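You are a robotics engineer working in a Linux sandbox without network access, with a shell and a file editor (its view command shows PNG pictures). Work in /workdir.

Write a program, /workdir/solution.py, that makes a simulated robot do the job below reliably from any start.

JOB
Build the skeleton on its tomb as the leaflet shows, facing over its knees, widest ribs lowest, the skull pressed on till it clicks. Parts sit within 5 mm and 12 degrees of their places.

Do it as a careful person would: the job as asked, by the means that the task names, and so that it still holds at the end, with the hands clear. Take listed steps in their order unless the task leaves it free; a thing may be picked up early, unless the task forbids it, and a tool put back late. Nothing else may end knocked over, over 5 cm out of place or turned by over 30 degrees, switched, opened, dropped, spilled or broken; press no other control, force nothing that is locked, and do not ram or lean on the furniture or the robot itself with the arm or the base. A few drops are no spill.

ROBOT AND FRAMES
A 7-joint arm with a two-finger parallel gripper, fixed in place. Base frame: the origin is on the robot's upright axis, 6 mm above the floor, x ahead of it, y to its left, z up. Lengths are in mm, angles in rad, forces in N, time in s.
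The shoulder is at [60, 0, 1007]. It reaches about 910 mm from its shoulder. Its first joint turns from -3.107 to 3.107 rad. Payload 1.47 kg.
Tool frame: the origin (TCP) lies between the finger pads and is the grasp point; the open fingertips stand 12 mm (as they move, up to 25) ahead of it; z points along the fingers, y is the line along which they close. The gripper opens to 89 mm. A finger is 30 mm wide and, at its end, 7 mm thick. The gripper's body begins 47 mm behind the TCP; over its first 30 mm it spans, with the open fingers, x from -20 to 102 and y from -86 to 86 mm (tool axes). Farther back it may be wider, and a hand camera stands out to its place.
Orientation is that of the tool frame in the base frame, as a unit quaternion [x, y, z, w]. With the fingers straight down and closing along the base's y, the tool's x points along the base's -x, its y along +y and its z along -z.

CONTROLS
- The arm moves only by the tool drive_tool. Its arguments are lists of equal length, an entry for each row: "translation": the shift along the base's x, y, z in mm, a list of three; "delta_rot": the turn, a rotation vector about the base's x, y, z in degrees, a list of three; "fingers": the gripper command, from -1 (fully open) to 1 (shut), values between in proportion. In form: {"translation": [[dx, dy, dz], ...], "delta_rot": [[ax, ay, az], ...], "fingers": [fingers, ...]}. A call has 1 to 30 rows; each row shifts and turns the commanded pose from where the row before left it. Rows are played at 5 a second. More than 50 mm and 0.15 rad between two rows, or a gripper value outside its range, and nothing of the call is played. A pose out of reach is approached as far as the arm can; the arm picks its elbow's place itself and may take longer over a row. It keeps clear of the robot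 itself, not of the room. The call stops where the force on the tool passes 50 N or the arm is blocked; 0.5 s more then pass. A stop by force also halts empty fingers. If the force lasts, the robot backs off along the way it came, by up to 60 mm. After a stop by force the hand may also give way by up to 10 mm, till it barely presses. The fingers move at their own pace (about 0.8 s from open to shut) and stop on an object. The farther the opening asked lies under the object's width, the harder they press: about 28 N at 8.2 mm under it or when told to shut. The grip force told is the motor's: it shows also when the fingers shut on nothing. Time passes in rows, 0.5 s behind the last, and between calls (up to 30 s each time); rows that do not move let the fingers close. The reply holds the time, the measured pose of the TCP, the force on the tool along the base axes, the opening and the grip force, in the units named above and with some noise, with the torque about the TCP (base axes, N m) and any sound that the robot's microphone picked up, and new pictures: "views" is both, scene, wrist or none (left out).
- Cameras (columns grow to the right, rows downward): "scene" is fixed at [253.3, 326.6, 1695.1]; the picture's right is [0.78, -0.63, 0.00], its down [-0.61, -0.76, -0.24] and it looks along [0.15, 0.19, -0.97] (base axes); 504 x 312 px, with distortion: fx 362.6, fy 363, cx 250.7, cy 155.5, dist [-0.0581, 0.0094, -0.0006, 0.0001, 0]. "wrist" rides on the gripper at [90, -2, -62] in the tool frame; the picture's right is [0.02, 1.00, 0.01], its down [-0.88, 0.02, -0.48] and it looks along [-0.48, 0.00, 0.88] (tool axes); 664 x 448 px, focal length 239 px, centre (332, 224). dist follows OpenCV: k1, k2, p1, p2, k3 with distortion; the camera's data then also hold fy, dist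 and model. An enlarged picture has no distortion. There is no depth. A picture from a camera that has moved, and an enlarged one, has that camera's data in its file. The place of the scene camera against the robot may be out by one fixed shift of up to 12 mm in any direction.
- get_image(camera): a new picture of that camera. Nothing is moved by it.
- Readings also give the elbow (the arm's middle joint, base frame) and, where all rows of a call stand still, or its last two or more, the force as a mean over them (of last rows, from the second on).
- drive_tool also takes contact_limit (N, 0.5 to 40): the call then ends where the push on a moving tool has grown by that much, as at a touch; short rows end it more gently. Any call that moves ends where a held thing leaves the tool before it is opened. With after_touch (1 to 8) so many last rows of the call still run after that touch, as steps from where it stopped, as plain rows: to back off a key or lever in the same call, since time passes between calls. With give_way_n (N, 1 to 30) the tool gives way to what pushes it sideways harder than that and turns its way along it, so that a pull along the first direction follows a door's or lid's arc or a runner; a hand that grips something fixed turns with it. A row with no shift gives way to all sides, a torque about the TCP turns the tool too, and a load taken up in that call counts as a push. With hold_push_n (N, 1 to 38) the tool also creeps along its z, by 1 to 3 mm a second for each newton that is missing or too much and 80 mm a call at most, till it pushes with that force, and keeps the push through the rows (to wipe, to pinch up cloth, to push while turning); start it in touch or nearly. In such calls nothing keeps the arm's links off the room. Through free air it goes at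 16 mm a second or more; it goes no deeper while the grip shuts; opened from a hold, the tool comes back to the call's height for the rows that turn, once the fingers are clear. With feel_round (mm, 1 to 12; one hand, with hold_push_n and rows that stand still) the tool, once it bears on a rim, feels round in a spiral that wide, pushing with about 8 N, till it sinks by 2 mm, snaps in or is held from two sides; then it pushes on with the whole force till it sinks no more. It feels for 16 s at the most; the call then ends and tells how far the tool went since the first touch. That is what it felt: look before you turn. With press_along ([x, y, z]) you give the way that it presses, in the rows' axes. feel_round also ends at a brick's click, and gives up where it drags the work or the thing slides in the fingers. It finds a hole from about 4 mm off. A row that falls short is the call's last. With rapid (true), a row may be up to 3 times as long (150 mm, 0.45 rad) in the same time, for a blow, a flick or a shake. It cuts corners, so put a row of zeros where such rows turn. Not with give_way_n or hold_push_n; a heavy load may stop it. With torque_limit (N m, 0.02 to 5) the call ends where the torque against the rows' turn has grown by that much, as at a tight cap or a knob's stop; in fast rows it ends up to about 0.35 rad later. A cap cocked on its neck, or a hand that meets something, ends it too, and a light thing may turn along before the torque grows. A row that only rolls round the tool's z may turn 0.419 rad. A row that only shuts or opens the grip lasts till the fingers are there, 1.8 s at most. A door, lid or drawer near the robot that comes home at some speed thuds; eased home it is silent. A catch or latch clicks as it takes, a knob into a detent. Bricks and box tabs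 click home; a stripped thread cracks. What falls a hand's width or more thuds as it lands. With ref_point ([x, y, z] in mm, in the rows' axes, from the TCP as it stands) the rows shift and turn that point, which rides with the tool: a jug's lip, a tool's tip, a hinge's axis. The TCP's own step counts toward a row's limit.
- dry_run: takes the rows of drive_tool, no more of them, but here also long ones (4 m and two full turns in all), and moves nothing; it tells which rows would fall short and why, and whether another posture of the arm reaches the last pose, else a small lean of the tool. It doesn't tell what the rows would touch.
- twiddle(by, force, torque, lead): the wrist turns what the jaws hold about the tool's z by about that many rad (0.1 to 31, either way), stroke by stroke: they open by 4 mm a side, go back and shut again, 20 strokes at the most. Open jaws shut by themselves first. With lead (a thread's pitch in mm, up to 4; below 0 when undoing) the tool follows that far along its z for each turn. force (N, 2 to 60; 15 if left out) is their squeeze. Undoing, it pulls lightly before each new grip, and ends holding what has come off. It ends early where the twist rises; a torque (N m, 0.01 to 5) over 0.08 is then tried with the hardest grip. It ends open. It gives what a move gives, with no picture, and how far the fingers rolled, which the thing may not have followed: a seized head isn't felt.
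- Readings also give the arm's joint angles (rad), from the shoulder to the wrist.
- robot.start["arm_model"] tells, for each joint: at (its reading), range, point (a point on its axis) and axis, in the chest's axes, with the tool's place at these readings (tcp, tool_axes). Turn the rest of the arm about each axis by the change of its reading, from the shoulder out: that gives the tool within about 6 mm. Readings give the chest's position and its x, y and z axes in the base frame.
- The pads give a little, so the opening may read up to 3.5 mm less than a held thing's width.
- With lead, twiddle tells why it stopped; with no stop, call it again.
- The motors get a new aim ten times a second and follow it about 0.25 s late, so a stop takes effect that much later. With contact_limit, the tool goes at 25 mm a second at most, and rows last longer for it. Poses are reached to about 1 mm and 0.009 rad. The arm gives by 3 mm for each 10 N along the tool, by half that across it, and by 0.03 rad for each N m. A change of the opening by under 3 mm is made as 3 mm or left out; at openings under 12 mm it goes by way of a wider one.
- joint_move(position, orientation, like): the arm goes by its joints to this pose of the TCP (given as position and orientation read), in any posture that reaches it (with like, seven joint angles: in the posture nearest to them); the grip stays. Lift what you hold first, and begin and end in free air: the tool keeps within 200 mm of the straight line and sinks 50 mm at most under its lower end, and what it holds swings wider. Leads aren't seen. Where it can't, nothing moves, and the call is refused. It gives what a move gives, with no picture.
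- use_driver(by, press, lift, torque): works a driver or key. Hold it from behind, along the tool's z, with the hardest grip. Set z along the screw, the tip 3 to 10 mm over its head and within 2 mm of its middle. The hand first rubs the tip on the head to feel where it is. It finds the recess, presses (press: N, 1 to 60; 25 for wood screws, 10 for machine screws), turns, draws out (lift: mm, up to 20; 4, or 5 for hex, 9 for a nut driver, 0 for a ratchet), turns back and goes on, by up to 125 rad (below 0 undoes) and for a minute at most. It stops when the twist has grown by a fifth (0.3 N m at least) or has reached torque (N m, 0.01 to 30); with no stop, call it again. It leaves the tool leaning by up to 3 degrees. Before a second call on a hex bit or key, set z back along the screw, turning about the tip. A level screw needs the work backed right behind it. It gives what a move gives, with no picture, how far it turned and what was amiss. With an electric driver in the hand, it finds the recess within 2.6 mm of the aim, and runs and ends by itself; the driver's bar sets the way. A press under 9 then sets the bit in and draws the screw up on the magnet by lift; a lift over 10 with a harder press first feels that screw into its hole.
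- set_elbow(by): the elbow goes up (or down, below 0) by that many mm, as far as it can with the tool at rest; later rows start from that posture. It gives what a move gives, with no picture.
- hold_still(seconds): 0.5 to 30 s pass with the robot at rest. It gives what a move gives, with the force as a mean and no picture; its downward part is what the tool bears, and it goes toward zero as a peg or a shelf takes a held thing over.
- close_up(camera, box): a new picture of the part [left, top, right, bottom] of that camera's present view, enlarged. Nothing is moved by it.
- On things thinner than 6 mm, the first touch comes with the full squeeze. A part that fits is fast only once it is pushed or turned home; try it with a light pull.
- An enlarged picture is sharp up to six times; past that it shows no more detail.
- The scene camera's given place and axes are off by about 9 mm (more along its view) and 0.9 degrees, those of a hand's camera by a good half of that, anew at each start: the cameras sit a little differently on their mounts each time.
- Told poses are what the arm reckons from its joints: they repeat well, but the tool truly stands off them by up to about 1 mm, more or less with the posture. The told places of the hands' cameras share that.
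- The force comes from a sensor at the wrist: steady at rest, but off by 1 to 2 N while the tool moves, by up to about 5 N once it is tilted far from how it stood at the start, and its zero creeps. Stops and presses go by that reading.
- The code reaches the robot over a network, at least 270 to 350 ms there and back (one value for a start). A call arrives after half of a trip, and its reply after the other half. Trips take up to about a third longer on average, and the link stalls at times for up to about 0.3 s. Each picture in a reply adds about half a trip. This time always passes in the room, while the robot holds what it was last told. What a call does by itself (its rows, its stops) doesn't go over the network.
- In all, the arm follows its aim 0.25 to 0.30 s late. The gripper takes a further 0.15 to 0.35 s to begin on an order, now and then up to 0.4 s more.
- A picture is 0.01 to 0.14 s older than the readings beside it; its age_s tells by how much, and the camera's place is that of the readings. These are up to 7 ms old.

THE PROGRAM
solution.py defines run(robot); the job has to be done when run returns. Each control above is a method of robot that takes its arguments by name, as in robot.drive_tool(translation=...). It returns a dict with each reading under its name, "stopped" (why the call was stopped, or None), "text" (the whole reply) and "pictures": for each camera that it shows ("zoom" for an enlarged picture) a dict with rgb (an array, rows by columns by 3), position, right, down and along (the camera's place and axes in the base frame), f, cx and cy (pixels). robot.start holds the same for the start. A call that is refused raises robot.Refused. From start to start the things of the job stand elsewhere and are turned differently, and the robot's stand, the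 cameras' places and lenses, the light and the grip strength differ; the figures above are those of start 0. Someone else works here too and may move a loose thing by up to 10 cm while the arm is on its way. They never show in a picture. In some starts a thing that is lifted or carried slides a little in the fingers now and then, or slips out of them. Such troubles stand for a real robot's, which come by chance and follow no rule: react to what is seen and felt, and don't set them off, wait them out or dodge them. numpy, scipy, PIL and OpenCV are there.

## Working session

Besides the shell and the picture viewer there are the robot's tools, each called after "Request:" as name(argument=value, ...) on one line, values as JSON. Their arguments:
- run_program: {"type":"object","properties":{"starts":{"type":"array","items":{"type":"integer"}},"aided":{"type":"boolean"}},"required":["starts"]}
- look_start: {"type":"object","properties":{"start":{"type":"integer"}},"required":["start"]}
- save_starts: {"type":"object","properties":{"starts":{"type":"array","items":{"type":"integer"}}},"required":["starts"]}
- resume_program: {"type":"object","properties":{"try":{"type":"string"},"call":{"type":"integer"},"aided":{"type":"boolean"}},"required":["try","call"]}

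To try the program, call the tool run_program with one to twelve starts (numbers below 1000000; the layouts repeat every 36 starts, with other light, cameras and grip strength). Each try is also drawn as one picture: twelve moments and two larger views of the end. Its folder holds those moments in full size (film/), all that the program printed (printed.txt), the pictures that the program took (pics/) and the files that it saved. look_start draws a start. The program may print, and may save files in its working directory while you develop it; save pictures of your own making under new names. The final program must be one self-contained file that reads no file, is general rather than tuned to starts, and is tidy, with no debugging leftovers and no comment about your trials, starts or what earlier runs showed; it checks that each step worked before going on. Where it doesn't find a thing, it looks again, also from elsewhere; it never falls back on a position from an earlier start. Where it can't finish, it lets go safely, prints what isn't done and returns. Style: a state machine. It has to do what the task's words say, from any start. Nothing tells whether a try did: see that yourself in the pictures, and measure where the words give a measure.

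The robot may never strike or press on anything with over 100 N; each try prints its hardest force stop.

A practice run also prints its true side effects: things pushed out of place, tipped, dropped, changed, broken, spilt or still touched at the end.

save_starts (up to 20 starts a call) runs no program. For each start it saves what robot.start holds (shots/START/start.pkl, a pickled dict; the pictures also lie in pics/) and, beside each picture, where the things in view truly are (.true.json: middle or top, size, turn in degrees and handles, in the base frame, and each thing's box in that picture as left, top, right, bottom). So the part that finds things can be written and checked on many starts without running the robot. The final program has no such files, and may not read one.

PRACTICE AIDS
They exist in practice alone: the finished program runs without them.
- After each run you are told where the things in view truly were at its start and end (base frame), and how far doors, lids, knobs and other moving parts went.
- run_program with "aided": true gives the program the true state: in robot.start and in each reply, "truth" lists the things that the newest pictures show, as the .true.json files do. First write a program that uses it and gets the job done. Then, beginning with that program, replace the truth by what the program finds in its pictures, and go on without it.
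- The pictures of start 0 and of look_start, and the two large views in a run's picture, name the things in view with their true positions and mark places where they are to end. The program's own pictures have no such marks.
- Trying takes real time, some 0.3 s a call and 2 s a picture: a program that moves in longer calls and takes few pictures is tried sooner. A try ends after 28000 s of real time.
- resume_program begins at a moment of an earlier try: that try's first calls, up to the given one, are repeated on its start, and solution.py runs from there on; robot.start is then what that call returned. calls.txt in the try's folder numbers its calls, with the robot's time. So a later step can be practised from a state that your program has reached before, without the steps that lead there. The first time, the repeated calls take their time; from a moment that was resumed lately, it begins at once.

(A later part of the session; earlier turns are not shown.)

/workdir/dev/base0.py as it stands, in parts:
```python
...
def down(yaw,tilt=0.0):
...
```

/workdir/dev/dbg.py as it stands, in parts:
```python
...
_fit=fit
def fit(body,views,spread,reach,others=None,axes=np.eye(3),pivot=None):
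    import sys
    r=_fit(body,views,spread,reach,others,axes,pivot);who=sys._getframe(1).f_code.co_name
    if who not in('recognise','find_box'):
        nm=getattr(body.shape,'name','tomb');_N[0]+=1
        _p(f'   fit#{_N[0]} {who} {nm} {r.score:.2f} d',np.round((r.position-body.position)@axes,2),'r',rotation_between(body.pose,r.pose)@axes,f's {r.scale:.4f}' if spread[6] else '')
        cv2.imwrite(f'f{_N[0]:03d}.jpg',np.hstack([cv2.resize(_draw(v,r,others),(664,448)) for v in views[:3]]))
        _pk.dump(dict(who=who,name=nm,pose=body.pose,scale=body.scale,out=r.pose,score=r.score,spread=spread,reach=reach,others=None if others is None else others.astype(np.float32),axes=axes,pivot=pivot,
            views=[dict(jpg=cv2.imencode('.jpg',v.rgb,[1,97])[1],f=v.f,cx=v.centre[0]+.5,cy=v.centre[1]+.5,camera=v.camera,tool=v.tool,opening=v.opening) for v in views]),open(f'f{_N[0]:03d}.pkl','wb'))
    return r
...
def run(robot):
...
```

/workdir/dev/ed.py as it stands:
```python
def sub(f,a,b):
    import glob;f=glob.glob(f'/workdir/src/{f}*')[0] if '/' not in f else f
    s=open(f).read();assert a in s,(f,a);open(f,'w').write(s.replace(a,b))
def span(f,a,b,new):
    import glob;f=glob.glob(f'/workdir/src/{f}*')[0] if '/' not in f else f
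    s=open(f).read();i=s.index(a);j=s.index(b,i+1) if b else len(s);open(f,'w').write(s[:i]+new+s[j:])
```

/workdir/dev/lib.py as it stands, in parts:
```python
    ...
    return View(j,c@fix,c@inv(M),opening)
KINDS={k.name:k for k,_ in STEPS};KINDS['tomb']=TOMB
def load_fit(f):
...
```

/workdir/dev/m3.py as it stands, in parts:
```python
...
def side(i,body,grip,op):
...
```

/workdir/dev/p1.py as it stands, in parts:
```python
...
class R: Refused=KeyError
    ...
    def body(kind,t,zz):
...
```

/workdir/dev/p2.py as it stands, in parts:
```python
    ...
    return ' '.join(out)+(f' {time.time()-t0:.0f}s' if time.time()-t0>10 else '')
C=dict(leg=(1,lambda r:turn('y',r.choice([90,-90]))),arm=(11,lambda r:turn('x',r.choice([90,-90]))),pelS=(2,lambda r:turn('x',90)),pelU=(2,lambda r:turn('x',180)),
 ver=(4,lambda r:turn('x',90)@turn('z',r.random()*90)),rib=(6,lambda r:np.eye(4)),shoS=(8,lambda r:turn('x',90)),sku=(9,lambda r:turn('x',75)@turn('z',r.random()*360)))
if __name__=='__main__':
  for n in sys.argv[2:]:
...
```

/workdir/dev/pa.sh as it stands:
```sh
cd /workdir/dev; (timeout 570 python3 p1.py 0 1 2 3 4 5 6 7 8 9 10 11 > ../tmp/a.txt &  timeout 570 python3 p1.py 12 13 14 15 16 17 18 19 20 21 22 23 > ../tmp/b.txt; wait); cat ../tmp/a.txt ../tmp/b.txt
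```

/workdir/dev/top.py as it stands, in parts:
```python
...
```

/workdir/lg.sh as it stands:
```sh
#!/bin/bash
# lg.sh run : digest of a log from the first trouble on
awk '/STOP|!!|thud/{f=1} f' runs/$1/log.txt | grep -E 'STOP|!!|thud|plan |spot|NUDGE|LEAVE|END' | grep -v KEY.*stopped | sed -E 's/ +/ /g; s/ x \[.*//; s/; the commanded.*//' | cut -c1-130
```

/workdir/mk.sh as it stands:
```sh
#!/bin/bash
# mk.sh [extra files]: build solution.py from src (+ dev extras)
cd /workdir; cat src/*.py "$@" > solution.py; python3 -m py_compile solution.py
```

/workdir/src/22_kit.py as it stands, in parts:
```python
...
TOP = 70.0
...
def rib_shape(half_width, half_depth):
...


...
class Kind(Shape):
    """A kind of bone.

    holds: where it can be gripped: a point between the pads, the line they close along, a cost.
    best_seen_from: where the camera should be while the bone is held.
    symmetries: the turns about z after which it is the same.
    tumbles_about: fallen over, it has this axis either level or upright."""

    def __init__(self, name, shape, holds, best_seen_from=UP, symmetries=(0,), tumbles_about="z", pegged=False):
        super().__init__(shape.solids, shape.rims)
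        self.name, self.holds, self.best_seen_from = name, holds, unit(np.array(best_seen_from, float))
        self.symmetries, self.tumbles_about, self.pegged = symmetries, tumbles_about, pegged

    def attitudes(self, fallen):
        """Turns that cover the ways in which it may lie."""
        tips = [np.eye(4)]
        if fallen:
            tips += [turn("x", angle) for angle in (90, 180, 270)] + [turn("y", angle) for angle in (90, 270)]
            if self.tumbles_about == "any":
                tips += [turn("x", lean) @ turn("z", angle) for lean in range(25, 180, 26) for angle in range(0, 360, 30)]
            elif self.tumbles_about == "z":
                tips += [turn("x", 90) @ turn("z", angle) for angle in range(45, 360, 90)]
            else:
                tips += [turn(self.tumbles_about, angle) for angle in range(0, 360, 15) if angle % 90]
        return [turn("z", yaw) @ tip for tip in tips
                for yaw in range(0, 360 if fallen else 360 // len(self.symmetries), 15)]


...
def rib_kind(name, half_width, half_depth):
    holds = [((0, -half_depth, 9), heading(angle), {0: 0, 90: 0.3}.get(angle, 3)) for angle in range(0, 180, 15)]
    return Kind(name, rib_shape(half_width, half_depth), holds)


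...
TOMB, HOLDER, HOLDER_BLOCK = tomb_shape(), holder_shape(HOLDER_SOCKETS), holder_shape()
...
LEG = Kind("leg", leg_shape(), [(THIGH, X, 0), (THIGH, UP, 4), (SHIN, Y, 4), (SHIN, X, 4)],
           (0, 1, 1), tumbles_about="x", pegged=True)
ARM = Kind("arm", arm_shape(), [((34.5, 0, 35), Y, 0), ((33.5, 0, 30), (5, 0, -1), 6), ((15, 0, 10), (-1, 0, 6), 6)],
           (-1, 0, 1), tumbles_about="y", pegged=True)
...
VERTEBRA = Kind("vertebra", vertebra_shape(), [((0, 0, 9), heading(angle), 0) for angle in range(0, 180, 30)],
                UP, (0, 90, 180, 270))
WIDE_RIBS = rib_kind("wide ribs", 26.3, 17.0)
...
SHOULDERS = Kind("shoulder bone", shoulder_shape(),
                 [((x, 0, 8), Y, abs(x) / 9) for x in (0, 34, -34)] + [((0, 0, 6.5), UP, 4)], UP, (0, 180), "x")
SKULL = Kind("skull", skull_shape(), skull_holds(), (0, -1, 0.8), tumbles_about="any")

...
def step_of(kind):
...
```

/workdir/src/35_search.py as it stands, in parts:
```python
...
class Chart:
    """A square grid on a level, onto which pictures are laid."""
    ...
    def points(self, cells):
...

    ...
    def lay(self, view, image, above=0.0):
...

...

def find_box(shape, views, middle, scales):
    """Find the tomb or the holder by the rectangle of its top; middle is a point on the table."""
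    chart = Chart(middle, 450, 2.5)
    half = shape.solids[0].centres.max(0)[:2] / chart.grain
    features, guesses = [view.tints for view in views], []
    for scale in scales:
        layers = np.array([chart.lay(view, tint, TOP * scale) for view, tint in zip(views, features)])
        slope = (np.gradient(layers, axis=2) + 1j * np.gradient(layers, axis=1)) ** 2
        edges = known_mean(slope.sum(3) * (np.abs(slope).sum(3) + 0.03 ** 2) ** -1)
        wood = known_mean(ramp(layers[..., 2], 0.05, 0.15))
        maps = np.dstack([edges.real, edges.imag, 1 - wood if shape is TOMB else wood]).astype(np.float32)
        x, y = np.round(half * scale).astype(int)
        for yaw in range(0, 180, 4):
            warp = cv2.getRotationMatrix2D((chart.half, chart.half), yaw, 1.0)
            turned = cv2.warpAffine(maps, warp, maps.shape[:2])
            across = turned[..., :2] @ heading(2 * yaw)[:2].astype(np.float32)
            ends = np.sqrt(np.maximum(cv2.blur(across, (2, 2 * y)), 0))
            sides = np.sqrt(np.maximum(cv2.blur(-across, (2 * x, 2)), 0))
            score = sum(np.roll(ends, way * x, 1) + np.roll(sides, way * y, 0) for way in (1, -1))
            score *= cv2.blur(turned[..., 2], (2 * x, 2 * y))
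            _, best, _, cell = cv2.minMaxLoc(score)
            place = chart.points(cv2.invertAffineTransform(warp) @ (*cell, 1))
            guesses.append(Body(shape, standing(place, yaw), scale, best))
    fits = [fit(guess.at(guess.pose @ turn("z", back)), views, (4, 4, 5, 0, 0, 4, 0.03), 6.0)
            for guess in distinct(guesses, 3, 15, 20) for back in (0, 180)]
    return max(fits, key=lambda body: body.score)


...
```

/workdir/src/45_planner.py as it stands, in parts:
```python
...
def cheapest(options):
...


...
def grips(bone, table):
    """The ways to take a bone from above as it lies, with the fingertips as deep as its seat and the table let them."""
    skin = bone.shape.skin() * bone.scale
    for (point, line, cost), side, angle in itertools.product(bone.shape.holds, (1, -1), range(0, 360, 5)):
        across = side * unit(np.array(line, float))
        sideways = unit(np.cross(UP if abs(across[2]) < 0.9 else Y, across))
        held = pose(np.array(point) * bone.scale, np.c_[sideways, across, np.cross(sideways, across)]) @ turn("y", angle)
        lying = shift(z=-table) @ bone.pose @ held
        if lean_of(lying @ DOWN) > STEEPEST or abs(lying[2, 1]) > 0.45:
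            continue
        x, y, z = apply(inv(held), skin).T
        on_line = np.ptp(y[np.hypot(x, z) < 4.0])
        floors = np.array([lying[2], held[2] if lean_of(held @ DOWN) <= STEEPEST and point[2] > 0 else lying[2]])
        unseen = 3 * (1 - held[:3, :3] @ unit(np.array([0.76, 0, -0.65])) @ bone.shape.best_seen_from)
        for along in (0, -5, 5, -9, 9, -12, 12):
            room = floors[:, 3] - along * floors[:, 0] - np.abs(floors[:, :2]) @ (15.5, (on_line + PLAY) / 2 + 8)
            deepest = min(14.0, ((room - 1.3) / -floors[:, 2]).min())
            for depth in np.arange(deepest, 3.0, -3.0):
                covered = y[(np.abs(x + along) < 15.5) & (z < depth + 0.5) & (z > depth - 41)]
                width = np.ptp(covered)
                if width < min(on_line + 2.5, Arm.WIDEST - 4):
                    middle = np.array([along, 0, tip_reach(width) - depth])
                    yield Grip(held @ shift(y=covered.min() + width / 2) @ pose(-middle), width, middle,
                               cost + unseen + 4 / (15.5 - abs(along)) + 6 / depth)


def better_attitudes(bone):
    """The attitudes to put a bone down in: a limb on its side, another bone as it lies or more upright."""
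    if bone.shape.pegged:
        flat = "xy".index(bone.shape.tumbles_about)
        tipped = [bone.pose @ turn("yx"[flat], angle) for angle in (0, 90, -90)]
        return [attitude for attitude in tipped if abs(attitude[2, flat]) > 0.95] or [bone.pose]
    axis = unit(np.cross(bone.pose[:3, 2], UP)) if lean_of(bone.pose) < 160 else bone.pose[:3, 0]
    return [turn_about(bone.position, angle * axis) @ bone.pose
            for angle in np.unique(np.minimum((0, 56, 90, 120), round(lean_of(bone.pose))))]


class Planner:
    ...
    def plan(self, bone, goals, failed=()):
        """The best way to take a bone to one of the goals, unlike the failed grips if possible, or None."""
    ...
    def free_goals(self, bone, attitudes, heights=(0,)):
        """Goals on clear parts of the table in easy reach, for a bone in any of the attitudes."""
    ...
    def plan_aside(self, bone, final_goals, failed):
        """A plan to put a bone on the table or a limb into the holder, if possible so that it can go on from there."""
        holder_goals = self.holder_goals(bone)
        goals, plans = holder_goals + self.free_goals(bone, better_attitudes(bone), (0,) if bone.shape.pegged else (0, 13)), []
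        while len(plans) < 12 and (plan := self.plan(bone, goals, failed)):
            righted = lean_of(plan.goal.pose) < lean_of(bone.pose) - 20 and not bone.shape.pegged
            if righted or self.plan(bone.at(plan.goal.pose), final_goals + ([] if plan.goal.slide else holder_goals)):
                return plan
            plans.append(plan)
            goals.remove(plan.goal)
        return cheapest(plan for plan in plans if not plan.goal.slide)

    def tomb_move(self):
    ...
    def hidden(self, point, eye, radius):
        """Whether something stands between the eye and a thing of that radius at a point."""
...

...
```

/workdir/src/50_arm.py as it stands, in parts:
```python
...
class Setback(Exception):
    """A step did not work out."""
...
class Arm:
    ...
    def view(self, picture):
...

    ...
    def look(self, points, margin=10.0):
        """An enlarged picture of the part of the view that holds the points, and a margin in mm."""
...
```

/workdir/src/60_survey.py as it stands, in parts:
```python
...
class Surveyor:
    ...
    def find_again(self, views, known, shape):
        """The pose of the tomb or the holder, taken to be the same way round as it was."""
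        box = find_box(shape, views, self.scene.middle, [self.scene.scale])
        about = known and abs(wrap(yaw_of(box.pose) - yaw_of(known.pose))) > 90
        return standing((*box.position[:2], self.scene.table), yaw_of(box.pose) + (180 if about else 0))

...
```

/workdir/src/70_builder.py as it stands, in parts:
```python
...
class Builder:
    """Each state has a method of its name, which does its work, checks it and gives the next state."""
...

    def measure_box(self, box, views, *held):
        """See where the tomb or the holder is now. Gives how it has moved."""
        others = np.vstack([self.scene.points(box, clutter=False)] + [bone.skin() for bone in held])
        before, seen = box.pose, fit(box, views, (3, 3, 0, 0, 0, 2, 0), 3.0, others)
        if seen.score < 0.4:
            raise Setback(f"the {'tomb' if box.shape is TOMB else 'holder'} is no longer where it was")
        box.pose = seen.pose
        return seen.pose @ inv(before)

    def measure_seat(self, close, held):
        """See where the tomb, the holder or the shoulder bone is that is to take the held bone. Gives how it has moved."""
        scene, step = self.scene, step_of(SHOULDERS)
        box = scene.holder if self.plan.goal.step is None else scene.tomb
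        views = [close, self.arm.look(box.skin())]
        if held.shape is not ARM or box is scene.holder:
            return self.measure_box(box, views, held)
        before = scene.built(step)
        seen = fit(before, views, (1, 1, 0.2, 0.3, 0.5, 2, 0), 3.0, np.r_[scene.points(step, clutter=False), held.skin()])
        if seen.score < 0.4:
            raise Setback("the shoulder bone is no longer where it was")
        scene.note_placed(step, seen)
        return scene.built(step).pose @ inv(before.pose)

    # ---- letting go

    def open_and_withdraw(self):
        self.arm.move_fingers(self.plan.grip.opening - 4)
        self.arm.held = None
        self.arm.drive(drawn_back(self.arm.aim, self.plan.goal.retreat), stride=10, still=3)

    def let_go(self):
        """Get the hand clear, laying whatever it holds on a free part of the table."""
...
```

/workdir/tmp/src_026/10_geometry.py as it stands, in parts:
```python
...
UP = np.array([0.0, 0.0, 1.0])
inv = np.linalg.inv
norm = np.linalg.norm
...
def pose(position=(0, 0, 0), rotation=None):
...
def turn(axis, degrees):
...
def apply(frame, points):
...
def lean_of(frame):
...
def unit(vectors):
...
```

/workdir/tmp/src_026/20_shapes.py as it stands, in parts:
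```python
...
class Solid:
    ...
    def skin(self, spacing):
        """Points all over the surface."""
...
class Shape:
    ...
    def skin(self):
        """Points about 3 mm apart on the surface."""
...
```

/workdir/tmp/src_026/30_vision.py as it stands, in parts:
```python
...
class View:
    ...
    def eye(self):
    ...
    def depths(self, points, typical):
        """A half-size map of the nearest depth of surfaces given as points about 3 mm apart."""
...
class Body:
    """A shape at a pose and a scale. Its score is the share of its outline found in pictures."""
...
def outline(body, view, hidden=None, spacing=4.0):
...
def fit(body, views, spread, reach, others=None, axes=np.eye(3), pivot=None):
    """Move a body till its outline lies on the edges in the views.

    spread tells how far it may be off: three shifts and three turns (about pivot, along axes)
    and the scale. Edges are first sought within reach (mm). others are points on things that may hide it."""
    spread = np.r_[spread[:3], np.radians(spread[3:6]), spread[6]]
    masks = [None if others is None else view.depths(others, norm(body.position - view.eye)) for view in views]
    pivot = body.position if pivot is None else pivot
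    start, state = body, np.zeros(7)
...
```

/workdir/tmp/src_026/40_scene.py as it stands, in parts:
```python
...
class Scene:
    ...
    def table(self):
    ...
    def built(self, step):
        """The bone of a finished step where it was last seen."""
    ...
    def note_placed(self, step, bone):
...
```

View /workdir/tmp/m.png

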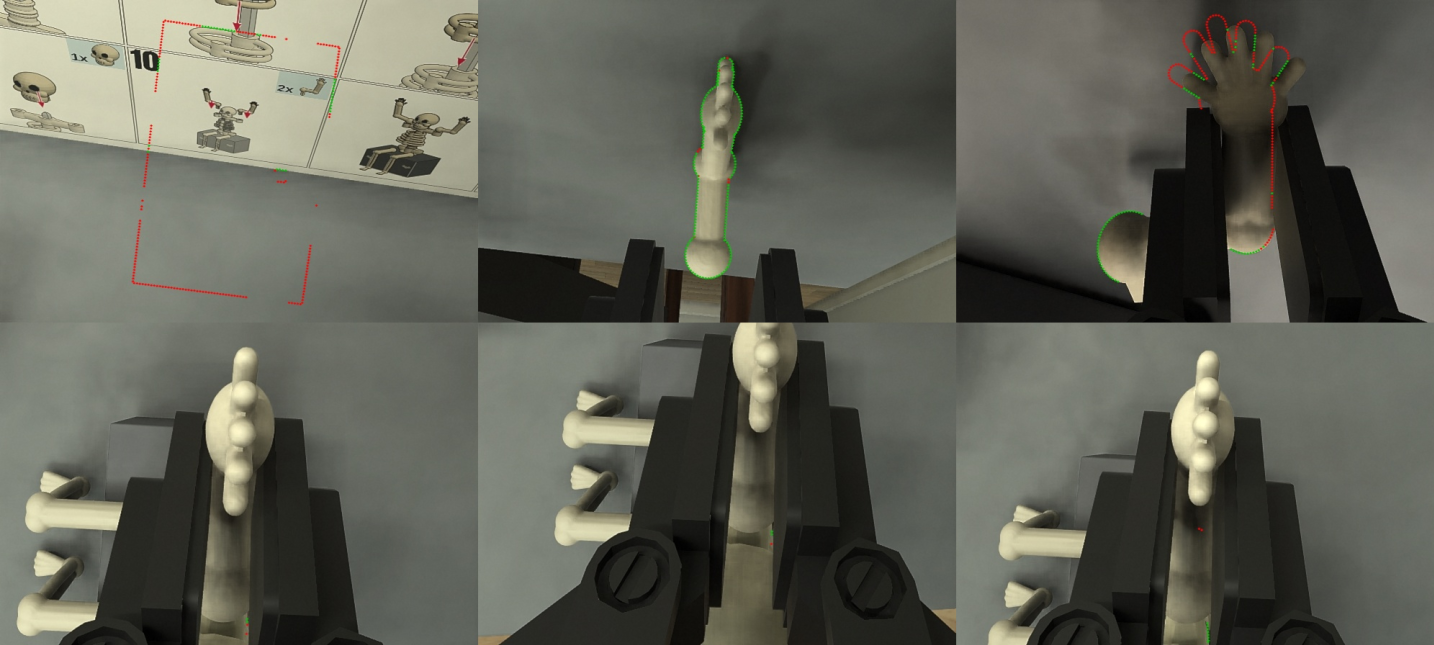

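```bash
cd /workdir/dev && cat > e.py <<'EOF'
from ed import *
# reversible bones
sub('22','''    tumbles_about: fallen over, it has this axis either level or upright."""

    def __init__(self, name, shape, holds, best_seen_from=UP, symmetries=(0,), tumbles_about="z", pegged=False):
''','''    tumbles_about: fallen over, it has this axis either level or upright.
    pegged: it is a limb with a peg, not a bone with a hole for the post.
    reversible: it is the same upside down."""

    def __init__(self, name, shape, holds, best_seen_from=UP, symmetries=(0,), tumbles_about="z",
                 pegged=False, reversible=False):
''')
sub('22','''        self.symmetries, self.tumbles_about, self.pegged = symmetries, tumbles_about, pegged
''','''        self.symmetries, self.tumbles_about = symmetries, tumbles_about
        self.pegged, self.reversible = pegged, reversible
''')
sub('22','''        return [turn("z", yaw) @ tip for tip in tips
''','''        return [turn("z", yaw) @ tip for tip in tips if lean_of(tip) < 95 or not self.reversible
''')
sub('22','rib_shape(half_width, half_depth), holds)','rib_shape(half_width, half_depth), holds, reversible=True)')
sub('22','UP, (0, 90, 180, 270))','UP, (0, 90, 180, 270), reversible=True)')
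sub('22',''' + [((0, 0, 6.5), UP, 4)], UP, (0, 180), "x")''',''' + [((0, 0, 6.5), UP, 4)],
                 UP, (0, 180), "x", reversible=True)''')
# known place first
sub('35','''def find_box(shape, views, middle, scales):
    """Find the tomb or the holder by the rectangle of its top; middle is a point on the table."""''','''def find_box(shape, views, middle, scales, known=None):
    """Find the tomb or the holder by the rectangle of its top, or where it is known to have been.
    middle is a point on the table."""''')
sub('35','''    features, guesses = [view.tints for view in views], []
''','''    guesses = [Body(shape, known.pose, known.scale, np.inf)] if known else []
''')
sub('35','chart.lay(view, tint, TOP * scale) for view, tint in zip(views, features)]','chart.lay(view, view.tints, TOP * scale) for view in views]')
sub('60','[self.scene.scale])\n','[self.scene.scale], known)\n')
# grips
sub('45','''        across = side * unit(np.array(line, float))
''','''        across = side * unit(np.array(line, float))
        if abs(across @ upward) < 0.14:
            across = unit(across - (across @ upward) * upward)
''')
sub('45','''    skin = bone.shape.skin() * bone.scale
    for (point''','''    skin, upward = bone.shape.skin() * bone.scale, bone.pose[2, :3]
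    for (point''')
sub('45','np.arange(deepest, 3.0, -3.0)','np.arange(deepest, 1.8 if bone.shape.pegged else 3.0, -3.0)')
sub('45','''        return cheapest(plan for plan in plans if not plan.goal.slide)
''','''        turned_over = self.free_goals(bone, tipped(bone, (120, -120))) if bone.shape.pegged else []
        return self.plan(bone, turned_over, failed) or cheapest(plan for plan in plans if not plan.goal.slide)
''')
span('45','def better_attitudes','    axis = unit(np.cross','''def tipped(limb, angles):
    """A limb's attitude when it is tipped by each of the angles from one side toward the other."""
    return [limb.pose @ turn("y" if limb.shape is LEG else "x", angle) for angle in angles]


def better_attitudes(bone):
    """The attitudes to put a bone down in: a limb on its side, another bone as it lies or more upright."""
    if bone.shape.pegged:
        flat = "xy".index(bone.shape.tumbles_about)
        return [attitude for attitude in tipped(bone, (0, 90, -90)) if abs(attitude[2, flat]) > 0.95] or [bone.pose]
''')
sub('45','''        """A plan to put a bone on the table or a limb into the holder, if possible so that it can go on from there."""''',
'''        """A plan to put a bone on the table or a limb into the holder, if possible so that it can go on
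        from there. Failing that, a limb is laid on its other side."""''')
# hidden seats
sub('30','''def fit(body''','''def hiding(body, views, others):
    """For each view, the depths of the other things' points as they matter to a body."""
    return [None if others is None else view.depths(others, norm(body.position - view.eye)) for view in views]


def in_sight(body, views, others):
    """Whether the views should show enough of a body to tell where it is."""
    return sum(len(outline(body, *pair).pixels) for pair in zip(views, hiding(body, views, others))) > 70


def fit(body''')
sub('30','''    masks = [None if others is None else view.depths(others, norm(body.position - view.eye)) for view in views]
    pivot''','''    masks = hiding(body, views, others)
    pivot''')
span('70','    def measure_box(self','    # ---- letting go','''    def measure_box(self, box, views, *held):
        """See where the tomb or the holder is now, unless it is hidden. Gives how it has moved."""
        others = np.vstack([self.scene.points(box, clutter=False)] + [bone.skin() for bone in held])
        if not in_sight(box, views, others):
            return np.eye(4)
        before, seen = box.pose, fit(box, views, (3, 3, 0, 0, 0, 2, 0), 3.0, others)
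        if seen.score < 0.4:
            raise Setback(f"the {'tomb' if box.shape is TOMB else 'holder'} is no longer where it was")
        box.pose = seen.pose
        return seen.pose @ inv(before)

    def measure_seat(self, close, held):
        """See where the tomb, holder or shoulder bone is that is to take the held bone. Gives how it has moved."""
        scene, step = self.scene, step_of(SHOULDERS)
        box = scene.holder if self.plan.goal.step is None else scene.tomb
        views, others = [close, self.arm.look(box.skin())], np.r_[scene.points(step, clutter=False), held.skin()]
        if held.shape is not ARM or box is scene.holder or not in_sight(scene.built(step), views, others):
            return self.measure_box(box, views, held)
        before = scene.built(step)
        seen = fit(before, views, (1, 1, 0.2, 0.3, 0.5, 2, 0), 3.0, others)
        if seen.score < 0.4:
            raise Setback("the shoulder bone is no longer where it was")
        scene.note_placed(step, seen)
        return seen.pose @ inv(before.pose)

''')
open('dbg.py','a').write('''_ch=Builder.choose
def _choose(self):
    S=self.scene;b=lambda x:(getattr(x.shape,'name',''),x.pose,x.scale)
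    _pk.dump(dict(middle=S.middle,tomb=b(S.tomb),holder=b(S.holder),loose=[b(x) for x in S.loose],placed=S.placed,clutter=S.clutter.astype(np.float32),chart=S.chart.middle,inland=S.inland.astype(np.float32),home=self.skull_home),open(f's{_C[0]:04d}.pkl','wb'))
    return _ch(self)
Builder.choose=_choose
''')
sub('./dbg.py',"getattr(body.shape,'name','tomb')","getattr(body.shape,'name','tomb' if body.shape is TOMB else 'holder')")
sub('./lib.py',"KINDS['tomb']=TOMB","KINDS['tomb']=TOMB;KINDS['holder']=HOLDER")
sub('./p1.py',"if __name__","""def restore(run,call):
    r=R();r.start=pickle.load(open(f'/workdir/shots/{int(run.split("start")[1])%36%24}/start.pkl','rb'));B=Builder(r);S=B.scene;d=pickle.load(open(f'/workdir/runs/{run}/s{call:04d}.pkl','rb'))
    S.middle=d['middle'];S.tomb=Body(TOMB,*d['tomb'][1:]);S.holder=Body(HOLDER,*d['holder'][1:]);S.loose=[Body(KINDS[x[0]],*x[1:]) for x in d['loose']]
    S.placed,S.clutter,S.inland,S.chart,B.skull_home=d['placed'],d['clutter'],d['inland'],Chart(d['chart'],520,4.),d['home'];return B
if __name__""")
sub('./p2.py',"turn('x',r.choice([90,-90]))","(lambda q:turn('x',90*q)@turn('z',-4*q))(r.choice([1,-1]))")
EOF
python3 e.py; cat > x1.py <<'EOF'
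from lib import *
for run,ns in(('027_start11',range(140,170)),('027_start19',range(186,200))):
  for n in ns:
    d=pickle.load(open(f'../runs/{run}/f{n:03d}.pkl','rb'))
    if d['who']=='measure_loose': print(n,d['out'][2],apply(d['out'],np.array([(33.5,0,30),(0,0,7.6),(30,0,12.6),(36,0,47.6)])*d['scale'])[:,2]-(739.3 if '11' in run else 738.2))
EOF
python3 x1.py | awk 'NR%3==0';export OMP_NUM_THREADS=1; timeout 500 python3 p2.py 3 arm
```

```text
144 [ -0.07  -1.     0.01 748.04] [6.66 8.83 6.71 6.68]
149 [ -0.07  -1.     0.01 748.05] [6.64 8.81 6.75 6.6 ]
156 [ -0.07  -1.     0.01 748.04] [6.61 8.82 6.69 6.61]
161 [ -0.07  -1.     0.01 747.99] [6.66 8.78 6.69 6.71]
168 [ -0.07  -1.     0.01 748.03] [6.61 8.81 6.68 6.61]
190 [ -0.09  -1.     0.   746.85] [5.74 8.67 6.03 5.55]
195 [ -0.09  -1.     0.   747.34] [6.05 9.17 6.32 5.88]
arm 5 / 8 0: g7 NOWAY 39s | 3: g12 A34/34 H35/56 ok0/0 | 6: g4 N NOWAY 28s | 9: g17 N A20/20 ok60/32 | 12: g16 N A10/10 H40/51 ok0/0 | 15: g15 N NOWAY 30s | 18: g14 A0/0 ok40/51 | 21: g11 A35/35 ok40/51
```

```bash
cd /workdir && ./mk.sh dev/dbg.py dev/drop.py && export OMP_NUM_THREADS=1 && bash dev/pa.sh | cut -c1-150
```

```text
0 r619 5/6 5/6 40/7s 40/4 40/4 5/6 0/7 0/7 5/5 10/14 0/11 5/14 36s
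1 r475 ASIDE:vert 5/7 5/6 40/9 40/5 40/5 15/4 5/7 0/8 5/6 10/14s 0/11 5/14 44s
2 r644 5/4/6s 5/3s 40/8 40/5 35/5 25/6 5/7 0/8 NUDGE 10/5/6 0/14 0/11 0/14 38s
3 r486 5/6 5/6 45/7s 40/5 30/5 10/6 5/6 5/6 0/7 0/14 0/11 0/14 29s
4 r632 5/7 5/6 35/9s 40/5 10/5/8D 20/5 5/7 5/7 0/7 0/14 20/11/4 5/14s 105s
5 r576 5/6 5/6 40/8s 35/5 30/5 15/5 5/6 5/6 0/7 0/14 0/11 0/14 42s
6 r577 ASIDE:vert 0/5/4 0/5 5/6/12D 40/5 35/5 15/6 5/7 5/7 0/7 10/14 5/11 0/14 48s
7 r438 5/7 5/6 30/7 35/6 0/8/9D 45/5/6 5/7 5/7 5/6 10/14s 0/11 0/14 44s
8 r541 TOMB(28,0,s0.96) 5/6 5/6 35/7/5 35/4 30/5 5/6 0/7 0/7 0/6 0/14s 0/11 0/14s 39s
9 r452 5/5 5/5 40/9 35/4 25/5 5/6 0/7 5/6 0/6 0/14 0/14 0/14 41s
10 r537 TOMB(46,27,s1.08) 5/7 5/7 40/9/5 40/6 40/6 20/5 5/7 10/6 0/7 5/14 20/11 0/14 42s
11 r554 5/7 5/6 40/8 40/5 35/5 30/6 5/7 5/7 10/4s 10/14s 5/11 0/14 28s
12 r559 5/5 5/5 35/7 35/4 25/5 5/6 0/7 0/7 0/6 5/14 5/14 0/14 41s
13 r540 ASIDE:shou 5/5 5/5 35/7/5 35/4 25/5 5/6 0/7 0/7 0/6 0/14 0/11s 0/14 42s
14 r522 5/7 0/5 35/8 40/5 40/5 15/6 5/7 5/7 5/6 0/14 0/8s 0/14 42s
15 r564 5/6 5/5 40/9 35/4 30/5 5/6 0/7 0/7 0/6 0/14 0/11 0/14 37s
16 r627 5/7 5/6 40/8 40/5 35/5 10/6 5/7 5/6 0/7 0/14 5/11 0/14 32s
17 r501 ASIDE:narr 5/7/4s 5/7s 40/9 40/5 35/5 30/6 0/8 0/8 0/7 0/14 5/11 0/14 35s
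18 r507 ASIDE:wide 0/5 5/6 10/8/12D 40/5 35/5 15/6s 5/7 5/7 0/7 5/5 5/11 0/14 45s
19 r467 5/6 5/6 30/6s 35/5 35/5 15/5 15/5 5/6 5/5 0/14 0/11 5/14s 48s
20 r592 5/5 5/5 35/7s 35/4 25/5 5/6 5/6 0/7 0/6 0/14 0/14/10 56/5/13 69s
21 r526 TOMB(36,0,s1.02) 5/6 5/6 30/8 40/5 45/5 15/5 5/7 5/7 0/7 0/14s 0/8s 0/14 41s
22 r568 5/6 0/4 35/9 40/5 35/5 15/5 5/7 5/7 0/7 15/14s 0/11 0/14 26s
23 r472 5/5 5/5 35/7 35/4 30/5 5/6 0/7 0/7 0/6 15/14s 5/11 0/14 23s
```

Request:
run_program(starts=[11,12,19,15])

```text
start 11: the program ran to its end; ended at 3096 s after 1678 calls; force stops 0; side effects: none; picture: runs/028_start11/film.png
truly, at the start (base frame, mm): stone tomb middle [434.0, 389.0, 833.0], turned -57.0 degrees; pelvis middle [168.0, 430.0, 750.0], turned 162.0 degrees; vertebra middle [249.0, 560.0, 745.0], turned -34.0 degrees; vertebra middle [407.0, 219.0, 745.0], turned -96.0 degrees; wide rib ring middle [321.0, 314.0, 747.0], turned -20.0 degrees; middle rib ring middle [465.0, 281.0, 747.0], turned -97.0 degrees; narrow rib ring middle [637.0, 329.0, 747.0], turned 57.0 degrees; shoulder bone middle [464.0, 523.0, 746.0], turned -144.0 degrees; skeleton leg middle [279.0, 490.0, 786.0], turned -48.0 degrees; skeleton arm middle [352.0, 528.0, 839.0], turned -48.0 degrees; skeleton leg middle [313.0, 453.0, 786.0], turned -48.0 degrees; skeleton arm middle [386.0, 559.0, 839.0], turned -48.0 degrees; skull middle [523.0, 302.0, 763.0], turned 157.0 degrees; limb holder middle [355.0, 525.0, 776.0], turned -48.0 degrees
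truly, at the end (base frame, mm): stone tomb middle [434.0, 389.0, 833.0], turned -57.0 degrees; pelvis middle [447.0, 397.0, 823.0], turned 122.0 degrees; vertebra middle [446.0, 397.0, 839.0], turned -58.0 degrees; vertebra middle [447.0, 397.0, 850.0], turned -58.0 degrees; wide rib ring middle [434.0, 390.0, 863.0], turned -58.0 degrees; middle rib ring middle [436.0, 390.0, 878.0], turned -58.0 degrees; narrow rib ring middle [437.0, 391.0, 893.0], turned -58.0 degrees; shoulder bone middle [447.0, 397.0, 907.0], turned 123.0 degrees; skeleton leg middle [381.0, 382.0, 786.0], turned -57.0 degrees; skeleton arm middle [415.0, 446.0, 940.0], turned 123.0 degrees; skeleton leg middle [405.0, 345.0, 786.0], turned -57.0 degrees; skeleton arm middle [479.0, 348.0, 940.0], turned -57.0 degrees; skull middle [444.0, 396.0, 939.0], turned -57.0 degrees
CARRY: the arm was stopped on its way
APPROACH: the pelvis is no longer as it was
CARRY: the arm was stopped on its way
CARRY: the arm was stopped on its way
INSPECT: one arm is out of place
CHOOSE: no arm is found
CHOOSE: no arm is found
CHOOSE: no arm is found
CHOOSE: no arm is found
Not done: arm

start 12: the program ran to its end; ended at 1036 s after 543 calls; force stops 0; side effects: none; picture: runs/028_start12/film.png
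truly, at the start (base frame, mm): stone tomb middle [413.0, 423.0, 833.0], turned 12.0 degrees; pelvis middle [137.0, 451.0, 759.0], turned 28.0 degrees; vertebra middle [379.0, 231.0, 755.0], turned -14.0 degrees; vertebra middle [358.0, 307.0, 755.0], turned -29.0 degrees; wide rib ring middle [533.0, 338.0, 756.0], turned 34.0 degrees; middle rib ring middle [571.0, 440.0, 756.0], turned -40.0 degrees; narrow rib ring middle [477.0, 245.0, 756.0], turned 77.0 degrees; shoulder bone middle [420.0, 142.0, 756.0], turned -122.0 degrees; skeleton leg middle [269.0, 576.0, 792.0], turned -51.0 degrees; skeleton arm middle [336.0, 606.0, 839.0], turned -51.0 degrees; skeleton leg middle [297.0, 541.0, 792.0], turned -51.0 degrees; skeleton arm middle [369.0, 632.0, 839.0], turned -51.0 degrees; skull middle [264.0, 447.0, 771.0], turned -5.0 degrees
truly, at the end (base frame, mm): stone tomb middle [413.0, 423.0, 833.0], turned 12.0 degrees; pelvis middle [410.0, 436.0, 825.0], turned -168.0 degrees; vertebra middle [410.0, 436.0, 839.0], turned -167.0 degrees; wide rib ring middle [413.0, 423.0, 861.0], turned 12.0 degrees; middle rib ring middle [413.0, 425.0, 874.0], turned 12.0 degrees; narrow rib ring middle [412.0, 426.0, 887.0], turned 12.0 degrees; shoulder bone middle [410.0, 436.0, 900.0], turned -168.0 degrees; skeleton leg middle [403.0, 376.0, 792.0], turned 12.0 degrees; skeleton arm middle [359.0, 425.0, 930.0], turned -168.0 degrees; skeleton leg middle [441.0, 384.0, 792.0], turned 12.0 degrees; skeleton arm middle [461.0, 447.0, 930.0], turned 12.0 degrees; skull middle [410.0, 433.0, 929.0], turned 12.0 degrees
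CARRY: the arm was stopped on its way
CARRY: the arm was stopped on its way
All bones are on the tomb and the skull has clicked.

start 19: the program ran to its end; ended at 1110 s after 589 calls; force stops 0; side effects: none; picture: runs/028_start19/film.png
truly, at the start (base frame, mm): stone tomb middle [327.0, 386.0, 827.0], turned -136.0 degrees; pelvis middle [485.0, 449.0, 746.0], turned -30.0 degrees; vertebra middle [506.0, 254.0, 742.0], turned -93.0 degrees; vertebra middle [488.0, 360.0, 742.0], turned -23.0 degrees; wide rib ring middle [142.0, 475.0, 743.0], turned -117.0 degrees; middle rib ring middle [543.0, 560.0, 743.0], turned 71.0 degrees; narrow rib ring middle [549.0, 418.0, 743.0], turned 2.0 degrees; shoulder bone middle [402.0, 323.0, 743.0], turned -98.0 degrees; skeleton leg middle [205.0, 593.0, 781.0], turned -50.0 degrees; skeleton arm middle [278.0, 627.0, 833.0], turned -50.0 degrees; skeleton leg middle [236.0, 556.0, 781.0], turned -50.0 degrees; skeleton arm middle [313.0, 656.0, 833.0], turned -50.0 degrees; skull middle [427.0, 569.0, 759.0], turned 106.0 degrees; limb holder middle [281.0, 624.0, 772.0], turned -50.0 degrees; battery candle middle [162.0, 713.0, 773.0], turned -169.0 degrees
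truly, at the end (base frame, mm): stone tomb middle [327.0, 386.0, 827.0], turned -136.0 degrees; pelvis middle [337.0, 376.0, 817.0], turned -136.0 degrees; vertebra middle [337.0, 376.0, 833.0], turned 134.0 degrees; wide rib ring middle [327.0, 386.0, 856.0], turned -136.0 degrees; middle rib ring middle [328.0, 385.0, 871.0], turned -136.0 degrees; narrow rib ring middle [329.0, 384.0, 885.0], turned -136.0 degrees; shoulder bone middle [337.0, 375.0, 898.0], turned 45.0 degrees; skeleton leg middle [278.0, 405.0, 781.0], turned -136.0 degrees; skeleton arm middle [377.0, 416.0, 931.0], turned 45.0 degrees; skeleton leg middle [309.0, 435.0, 781.0], turned -136.0 degrees; skeleton arm middle [297.0, 335.0, 931.0], turned -135.0 degrees; skull middle [335.0, 378.0, 930.0], turned -136.0 degrees; limb holder middle [280.0, 623.0, 772.0], turned -50.0 degrees; skeleton leaflet middle [606.0, 689.0, 860.0], turned -39.0 degrees; pumpkin knob middle [252.0, 726.0, 751.0], turned 120.0 degrees; battery candle middle [162.0, 713.0, 773.0], turned -169.0 degrees
CARRY: the arm was stopped on its way
CARRY: the arm was stopped on its way
All bones are on the tomb and the skull has clicked.

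start 15: the program ran to its end; ended at 1200 s after 692 calls; force stops 0; side effects: none; picture: runs/028_start15/film.png
truly, at the start (base frame, mm): stone tomb middle [137.0, 566.0, 820.0], turned -133.0 degrees; pelvis middle [360.0, 273.0, 744.0], turned 37.0 degrees; vertebra middle [141.0, 339.0, 739.0], turned -131.0 degrees; vertebra middle [272.0, 269.0, 739.0], turned 124.0 degrees; wide rib ring middle [514.0, 228.0, 741.0], turned -54.0 degrees; middle rib ring middle [436.0, 153.0, 741.0], turned 167.0 degrees; narrow rib ring middle [320.0, 360.0, 741.0], turned 142.0 degrees; shoulder bone middle [432.0, 236.0, 740.0], turned 162.0 degrees; skeleton leg middle [211.0, 475.0, 777.0], turned -42.0 degrees; skeleton arm middle [275.0, 516.0, 826.0], turned -42.0 degrees; skeleton leg middle [245.0, 444.0, 777.0], turned -42.0 degrees; skeleton arm middle [303.0, 547.0, 826.0], turned -42.0 degrees; skull middle [229.0, 346.0, 756.0], turned 112.0 degrees; limb holder middle [277.0, 513.0, 768.0], turned -42.0 degrees; pumpkin knob middle [220.0, 626.0, 748.0], turned 121.0 degrees
truly, at the end (base frame, mm): stone tomb middle [137.0, 566.0, 820.0], turned -133.0 degrees; pelvis middle [147.0, 557.0, 811.0], turned 47.0 degrees; vertebra middle [147.0, 557.0, 826.0], turned 47.0 degrees; vertebra middle [441.0, 350.0, 744.0], turned 16.0 degrees; wide rib ring middle [514.0, 228.0, 741.0], turned -54.0 degrees; middle rib ring middle [436.0, 153.0, 741.0], turned 167.0 degrees; narrow rib ring middle [320.0, 360.0, 741.0], turned 142.0 degrees; shoulder bone middle [432.0, 236.0, 740.0], turned 162.0 degrees; skeleton leg middle [117.0, 611.0, 777.0], turned -133.0 degrees; skeleton arm middle [274.0, 517.0, 826.0], turned -43.0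 degrees; skeleton leg middle [90.0, 582.0, 777.0], turned -133.0 degrees; skeleton arm middle [303.0, 548.0, 826.0], turned -43.0 degrees; skull middle [229.0, 346.0, 756.0], turned 112.0 degrees; limb holder middle [277.0, 514.0, 768.0], turned -43.0 degrees; pumpkin knob middle [220.0, 626.0, 748.0], turned 121.0 degrees
CARRY: the arm was stopped on its way
CARRY: the arm was stopped on its way
SURVEY: the arm has no way there
SURVEY: the arm has no way there
SURVEY: the arm has no way there
SURVEY: the arm has no way there
SURVEY: the arm has no way there
SURVEY: the arm has no way there
SURVEY: the arm has no way there
SURVEY: the arm has no way there
SURVEY: the arm has no way there
SURVEY: the arm has no way there
SURVEY: the arm has no way there
SURVEY: the arm has no way there
SURVEY: the arm has no way there
SURVEY: the arm has no way there
SURVEY: the arm has no way there
Not done: vertebra, wide ribs, middle ribs, narrow ribs, shoulder bone, skull, arm, arm, the skull's click
```

```bash
cd /workdir; ./lg.sh 028_start11 | sed -n '/plan skull/,$p' | head -16; grep -B26 -A2 'out of place' runs/028_start11/log.txt | grep -v travel | cut -c1-120; echo; grep -m1 -B9 'no way there' runs/028_start15/log.txt | cut -c1-190;  ./lg.sh 028_start15 | head -14
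```

```text
 plan skull w 41.6 mid [5. 0. 9.7] lean 10/10 sw 0.0/0.7 aside 32 to 9 cost 1.58
 plan arm w 10.5 mid [ 0. 0. 13.9] lean 3/0 sw 0.0/0.0 aside 15 to 11 cost 1.74
 STOP INJECTED DROP at [362.0, 515.8, 956.8]
 KEY c879 heard : thud, thud
 !! Setback('the arm was stopped on its way')
 spot [298.3 378.9 739.9] arm 0.89 [315.8 322.9 747.9] yaw 160 lean 90
 plan arm w 12.6 mid [-12. 0. 21.8] lean 30/61 sw -0.7/0.0 aside 15 to 11 cost 15.36
 plan arm w 10.5 mid [ 0. 0. 10.9] lean 3/1 sw 0.0/0.0 aside 15 to 10 cost 0.70
 !! Setback('one arm is out of place')
 spot [430.3 650.9 739.9] arm 0.24 [418.1 651.5 764.9] yaw -29 lean 61
 spot [710.3 466.9 739.9] arm 0.15 [732.5 511.7 753.4] yaw -141 lean 0
 spot [518.3 598.9 739.9] arm 0.14 [516.4 590. 770.9] yaw -41 lean 68
 spot [598.3 538.9 739.9] arm 0.23 [613.3 520.7 750.3] yaw 169 lean 122
 spot [406.3 694.9 739.9] arm 0.10 [436. 754.6 753.4] yaw -119 lean 0
 spot [194.3 630.9 812.7] arm 0.05 [199.3 632.7 826.2] yaw -92 lean 0
 spot [694.3 330.9 812.7] arm 0.00 [668.9 361.7 826.2] yaw 10 lean 0
[1868s c976] AIM step 10
   fit#142 measure_hold arm 0.98 d [ 0.4 -0.3 -0.1] r [0.3 0.3 0.1] 
   fit#143 measure_hold arm 0.98 d [ 0.4 -0.3 -0.1] r [0.3 0.2 0.1] 
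   fit#144 measure_seat shoulder bone 0.84 d [0.5 0.5 0.6] r [-0.7 -1.5  0.9] 
[1868s c978] INSERT step 10
   fit#145 measure_hold arm 0.93 d [0. 0. 0.] r [-0.  -0.2 -0. ] 
   fit#146 measure_hold arm 0.93 d [-0.1  0.   0.2] r [-0.1 -0.7 -0. ] 
   drive True err [-0.   0.  -0.8] F [-1.   0.5  0.5] op 10.0
   fit#147 measure_hold arm 0.82 d [-0.2  0.   0.1] r [-0.  -0.3  0. ] 
   fit#148 measure_hold arm 0.82 d [-0.2  0.   0.2] r [-0.  -0.5 -0. ] 
   drive True err [ 0.3  0.2 -0.4] F [-1.   0.9  0.6] op 10.0
[1880s c985] RELEASE step 10
   drive True err [ 0.3  0.2 -0.2] F [-1.   0.9  0.6] op 17.9
   fit#149 release arm 0.98 d [ 0.6 -0.5  0.3] r [2.4 1.3 0.3] 
[1885s c988] CHOOSE step 12
[1885s c988] INSPECT step 12
   fit#150 measure_box tomb 0.83 d [ 0.  -0.2  0. ] r [ 0.   0.  -0.1] 
   fit#151 inspect leg 0.88 d [ 0.  -0.3 -0.6] r [-0.   0.  -0.4] 
   fit#152 inspect leg 0.81 d [-0.3 -0.1 -0.7] r [0.8 0.3 0. ] 
   fit#153 inspect shoulder bone 0.72 d [ 0.7  0.3 -0.2] r [ 0.   2.6 -0.6] 
   fit#154 inspect skull 0.79 d [-0.1 -0.3 -1.6] r [-0.3  0.3  0.5] 
   fit#155 inspect arm 0.86 d [ 0.5 -0.  -0.1] r [ 0.4  0.4 -0.2] 
   fit#156 inspect arm 0.27 d [ 0.8 -0.7  0.3] r [-0.8 -2.8 -1.6] 
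  !! Setback('one arm is out of place')
[1904s c1000] RECOVER step 11
   drive True err [0.1 0.  0.1] F [-0.5  0.8  0.7] op 88.8

[676s c344] LEAVE step 4
   drive True err [ 0.7 -0.3 -0.4] F [ 0.1 -0.5  0.7] op 26.8
[681s c346] SURVEY step 4
     travel [446. 328. 817.] -> [ 142.  554. 1042.] lean 30 () want [ 1.42 -0.08  0.    2.12  0.    0.58 -0.  ] got [ 1.37 -0.08  0.05  2.12  0.01  0.57 -0.01] c349
     travel [ 142.  554. 1042.] -> [ 342.  461. 1042.] lean 30 () want [ 1.02 -0.14  0.    2.19  0.    0.57 -0.  ] got [ 1.01 -0.14  0.01  2.19  0.01  0.57 -0.01] c353
     travel [ 341.  461. 1042.] -> [ 219.  367. 1042.] lean 10 () want [ 1.26 -0.28  0.    2.13 -0.18  1.29  1.54] got [ 1.28 -0.29 -0.02  2.13 -0.19  1.28  1.55] c357
     travel [ 220.  367. 1042.] -> [ 100.  418. 1042.] lean 0 () want [ 1.48 -0.2   0.    2.04  0.    1.3   2.09] got [ 1.44 -0.2   0.03  2.04  0.    1.31  2.09] c361
     travel [ 100.  418. 1042.] -> [ 105.  397. 1042.] lean 30 () want [ 1.46 -0.65  0.    2.6   0.    0.67 -0.  ] got [ 1.44 -0.65  0.02  2.6   0.02  0.67 -0.02] c365
     travel [ 105.  397. 1042.] -> [-100.  537. 1042.] lean 30 () want None got [ 1.44 -0.65  0.02  2.6   0.02  0.67 -0.02] c366
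  !! Setback('the arm has no way there')
 STOP INJECTED DROP at [213.0, 478.8, 907.7]
 !! Setback('the arm was stopped on its way')
 plan leg w 10.9 mid [ 0. 0. 19.4] lean 8/5 sw 0.0/0.0 aside 15 to 1 cost 3.37
 plan pelvis w 53.3 mid [-5. 0. 12.6] lean 40/40 sw 0.0/0.0 aside 25 to 2 cost 2.86
 plan vertebra w 19.7 mid [-12. 0. 18.2] lean 45/45 sw 0.0/0.0 aside 23 to 3 cost 3.04
 STOP stopped in row 4: the held thing left the tool
 !! Setback('the arm was stopped on its way')
 spot [147.8 482.7 735. ] vertebra 0.90 [145.5 475.9 744.6] yaw -30 lean 90
 plan vertebra w 19.7 mid [-9. 0. 20.6] lean 35/35 sw 0.0/0.0 aside 22 to 3 cost 3.22
 plan vertebra w 19.7 mid [12. 0. 21.4] lean 10/10 sw 0.7/0.0 aside 15 to None cost 14.27
[676s c344] LEAVE step 4
 !! Setback('the arm has no way there')
 !! Setback('the arm has no way there')
 !! Setback('the arm has no way there')
```

```bash
cd /workdir && ./lg.sh 028_start11 | sed '/plan skull/,$d' | grep -v -E 'plan (vert|wide|midd|narr)' | head -50; grep -E 'release arm|measure_seat shoulder' runs/028_start11/log.txt
```

```text
 STOP INJECTED DROP at [218.2, 390.3, 840.6]
 !! Setback('the arm was stopped on its way')
 spot [210.3 350.9 739.9] pelvis 0.67 [200.1 350. 750.9] yaw 64 lean 91
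 plan pelvis w 58.0 mid [ 9. 0. 14.] lean 26/30 sw 0.0/0.0 aside 23 to None cost 6.49
 !! Setback('the pelvis is no longer as it was')
 spot [254.3 322.9 739.9] pelvis 0.60 [247.2 327.7 751.3] yaw 61 lean 92
 plan pelvis w 58.0 mid [ 0. 0. 14.6] lean 12/44 sw 0.0/0.0 aside 20 to None cost 6.67
[489s c276] LEAVE step 2
 spot [142.3 498.9 739.9] pelvis 0.86 [143.1 498.5 740. ] yaw 66 lean 0
 plan pelvis w 21.4 mid [-5. 0. 16.5] lean 40/40 sw 0.7/0.0 aside 44 to 2 cost 2.49
 plan shoulder bone w 18.2 mid [-5. 0. 19.7] lean 10/10 sw 0.7/0.0 aside 50 to 8 cost 3.47
 STOP INJECTED DROP at [506.2, 466.7, 864.5]
 KEY c486 heard : thud
 !! Setback('the arm was stopped on its way')
 spot [522.3 446.9 739.9] shoulder bone 0.69 [499.5 461.5 749.1] yaw 131 lean 90
 plan shoulder bone w 13.5 mid [ 5. 0. 20.1] lean 19/58 sw 0.0/0.0 aside 15 to None cost 18.11
[1065s c556] LEAVE step 8
 spot [198.3 474.9 739.9] shoulder bone 0.87 [185.7 497.4 749.3] yaw 134 lean 90
 plan shoulder bone w 13.6 mid [ 0. 0. 20.3] lean 1/56 sw 0.0/0.0 aside 15 to None cost 17.40
[1190s c622] LEAVE step 8
 spot [174.3 462.9 739.9] shoulder bone 0.87 [183.7 481.7 749.3] yaw 45 lean 90
 plan shoulder bone w 13.6 mid [ 0. 0. 20.3] lean 1/56 sw 0.0/0.0 aside 15 to None cost 17.10
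[1314s c686] LEAVE step 8
 spot [166.3 458.9 739.9] shoulder bone 0.88 [182. 481.2 749.4] yaw 42 lean 90
 plan shoulder bone w 13.6 mid [ 0. 0. 20.1] lean 1/56 sw 0.0/0.0 aside 15 to None cost 17.12
[1436s c750] LEAVE step 8
 spot [190.3 466.9 739.9] shoulder bone 0.88 [188.6 465.6 740. ] yaw 53 lean 0
 plan shoulder bone w 18.2 mid [ 0. 0. 18.] lean 0/0 sw 0.0/0.0 aside 50 to 8 cost 2.16
   fit#135 measure_seat shoulder bone 0.73 d [-0.6 -1.3 -0.6] r [ 0.2 -0.4 -0.1] 
   fit#140 release arm 0.92 d [-0.9 -0.8 -1.9] r [-1.7 -3.7  7.5] 
   fit#144 measure_seat shoulder bone 0.84 d [0.5 0.5 0.6] r [-0.7 -1.5  0.9] 
   fit#149 release arm 0.98 d [ 0.6 -0.5  0.3] r [2.4 1.3 0.3] 
```

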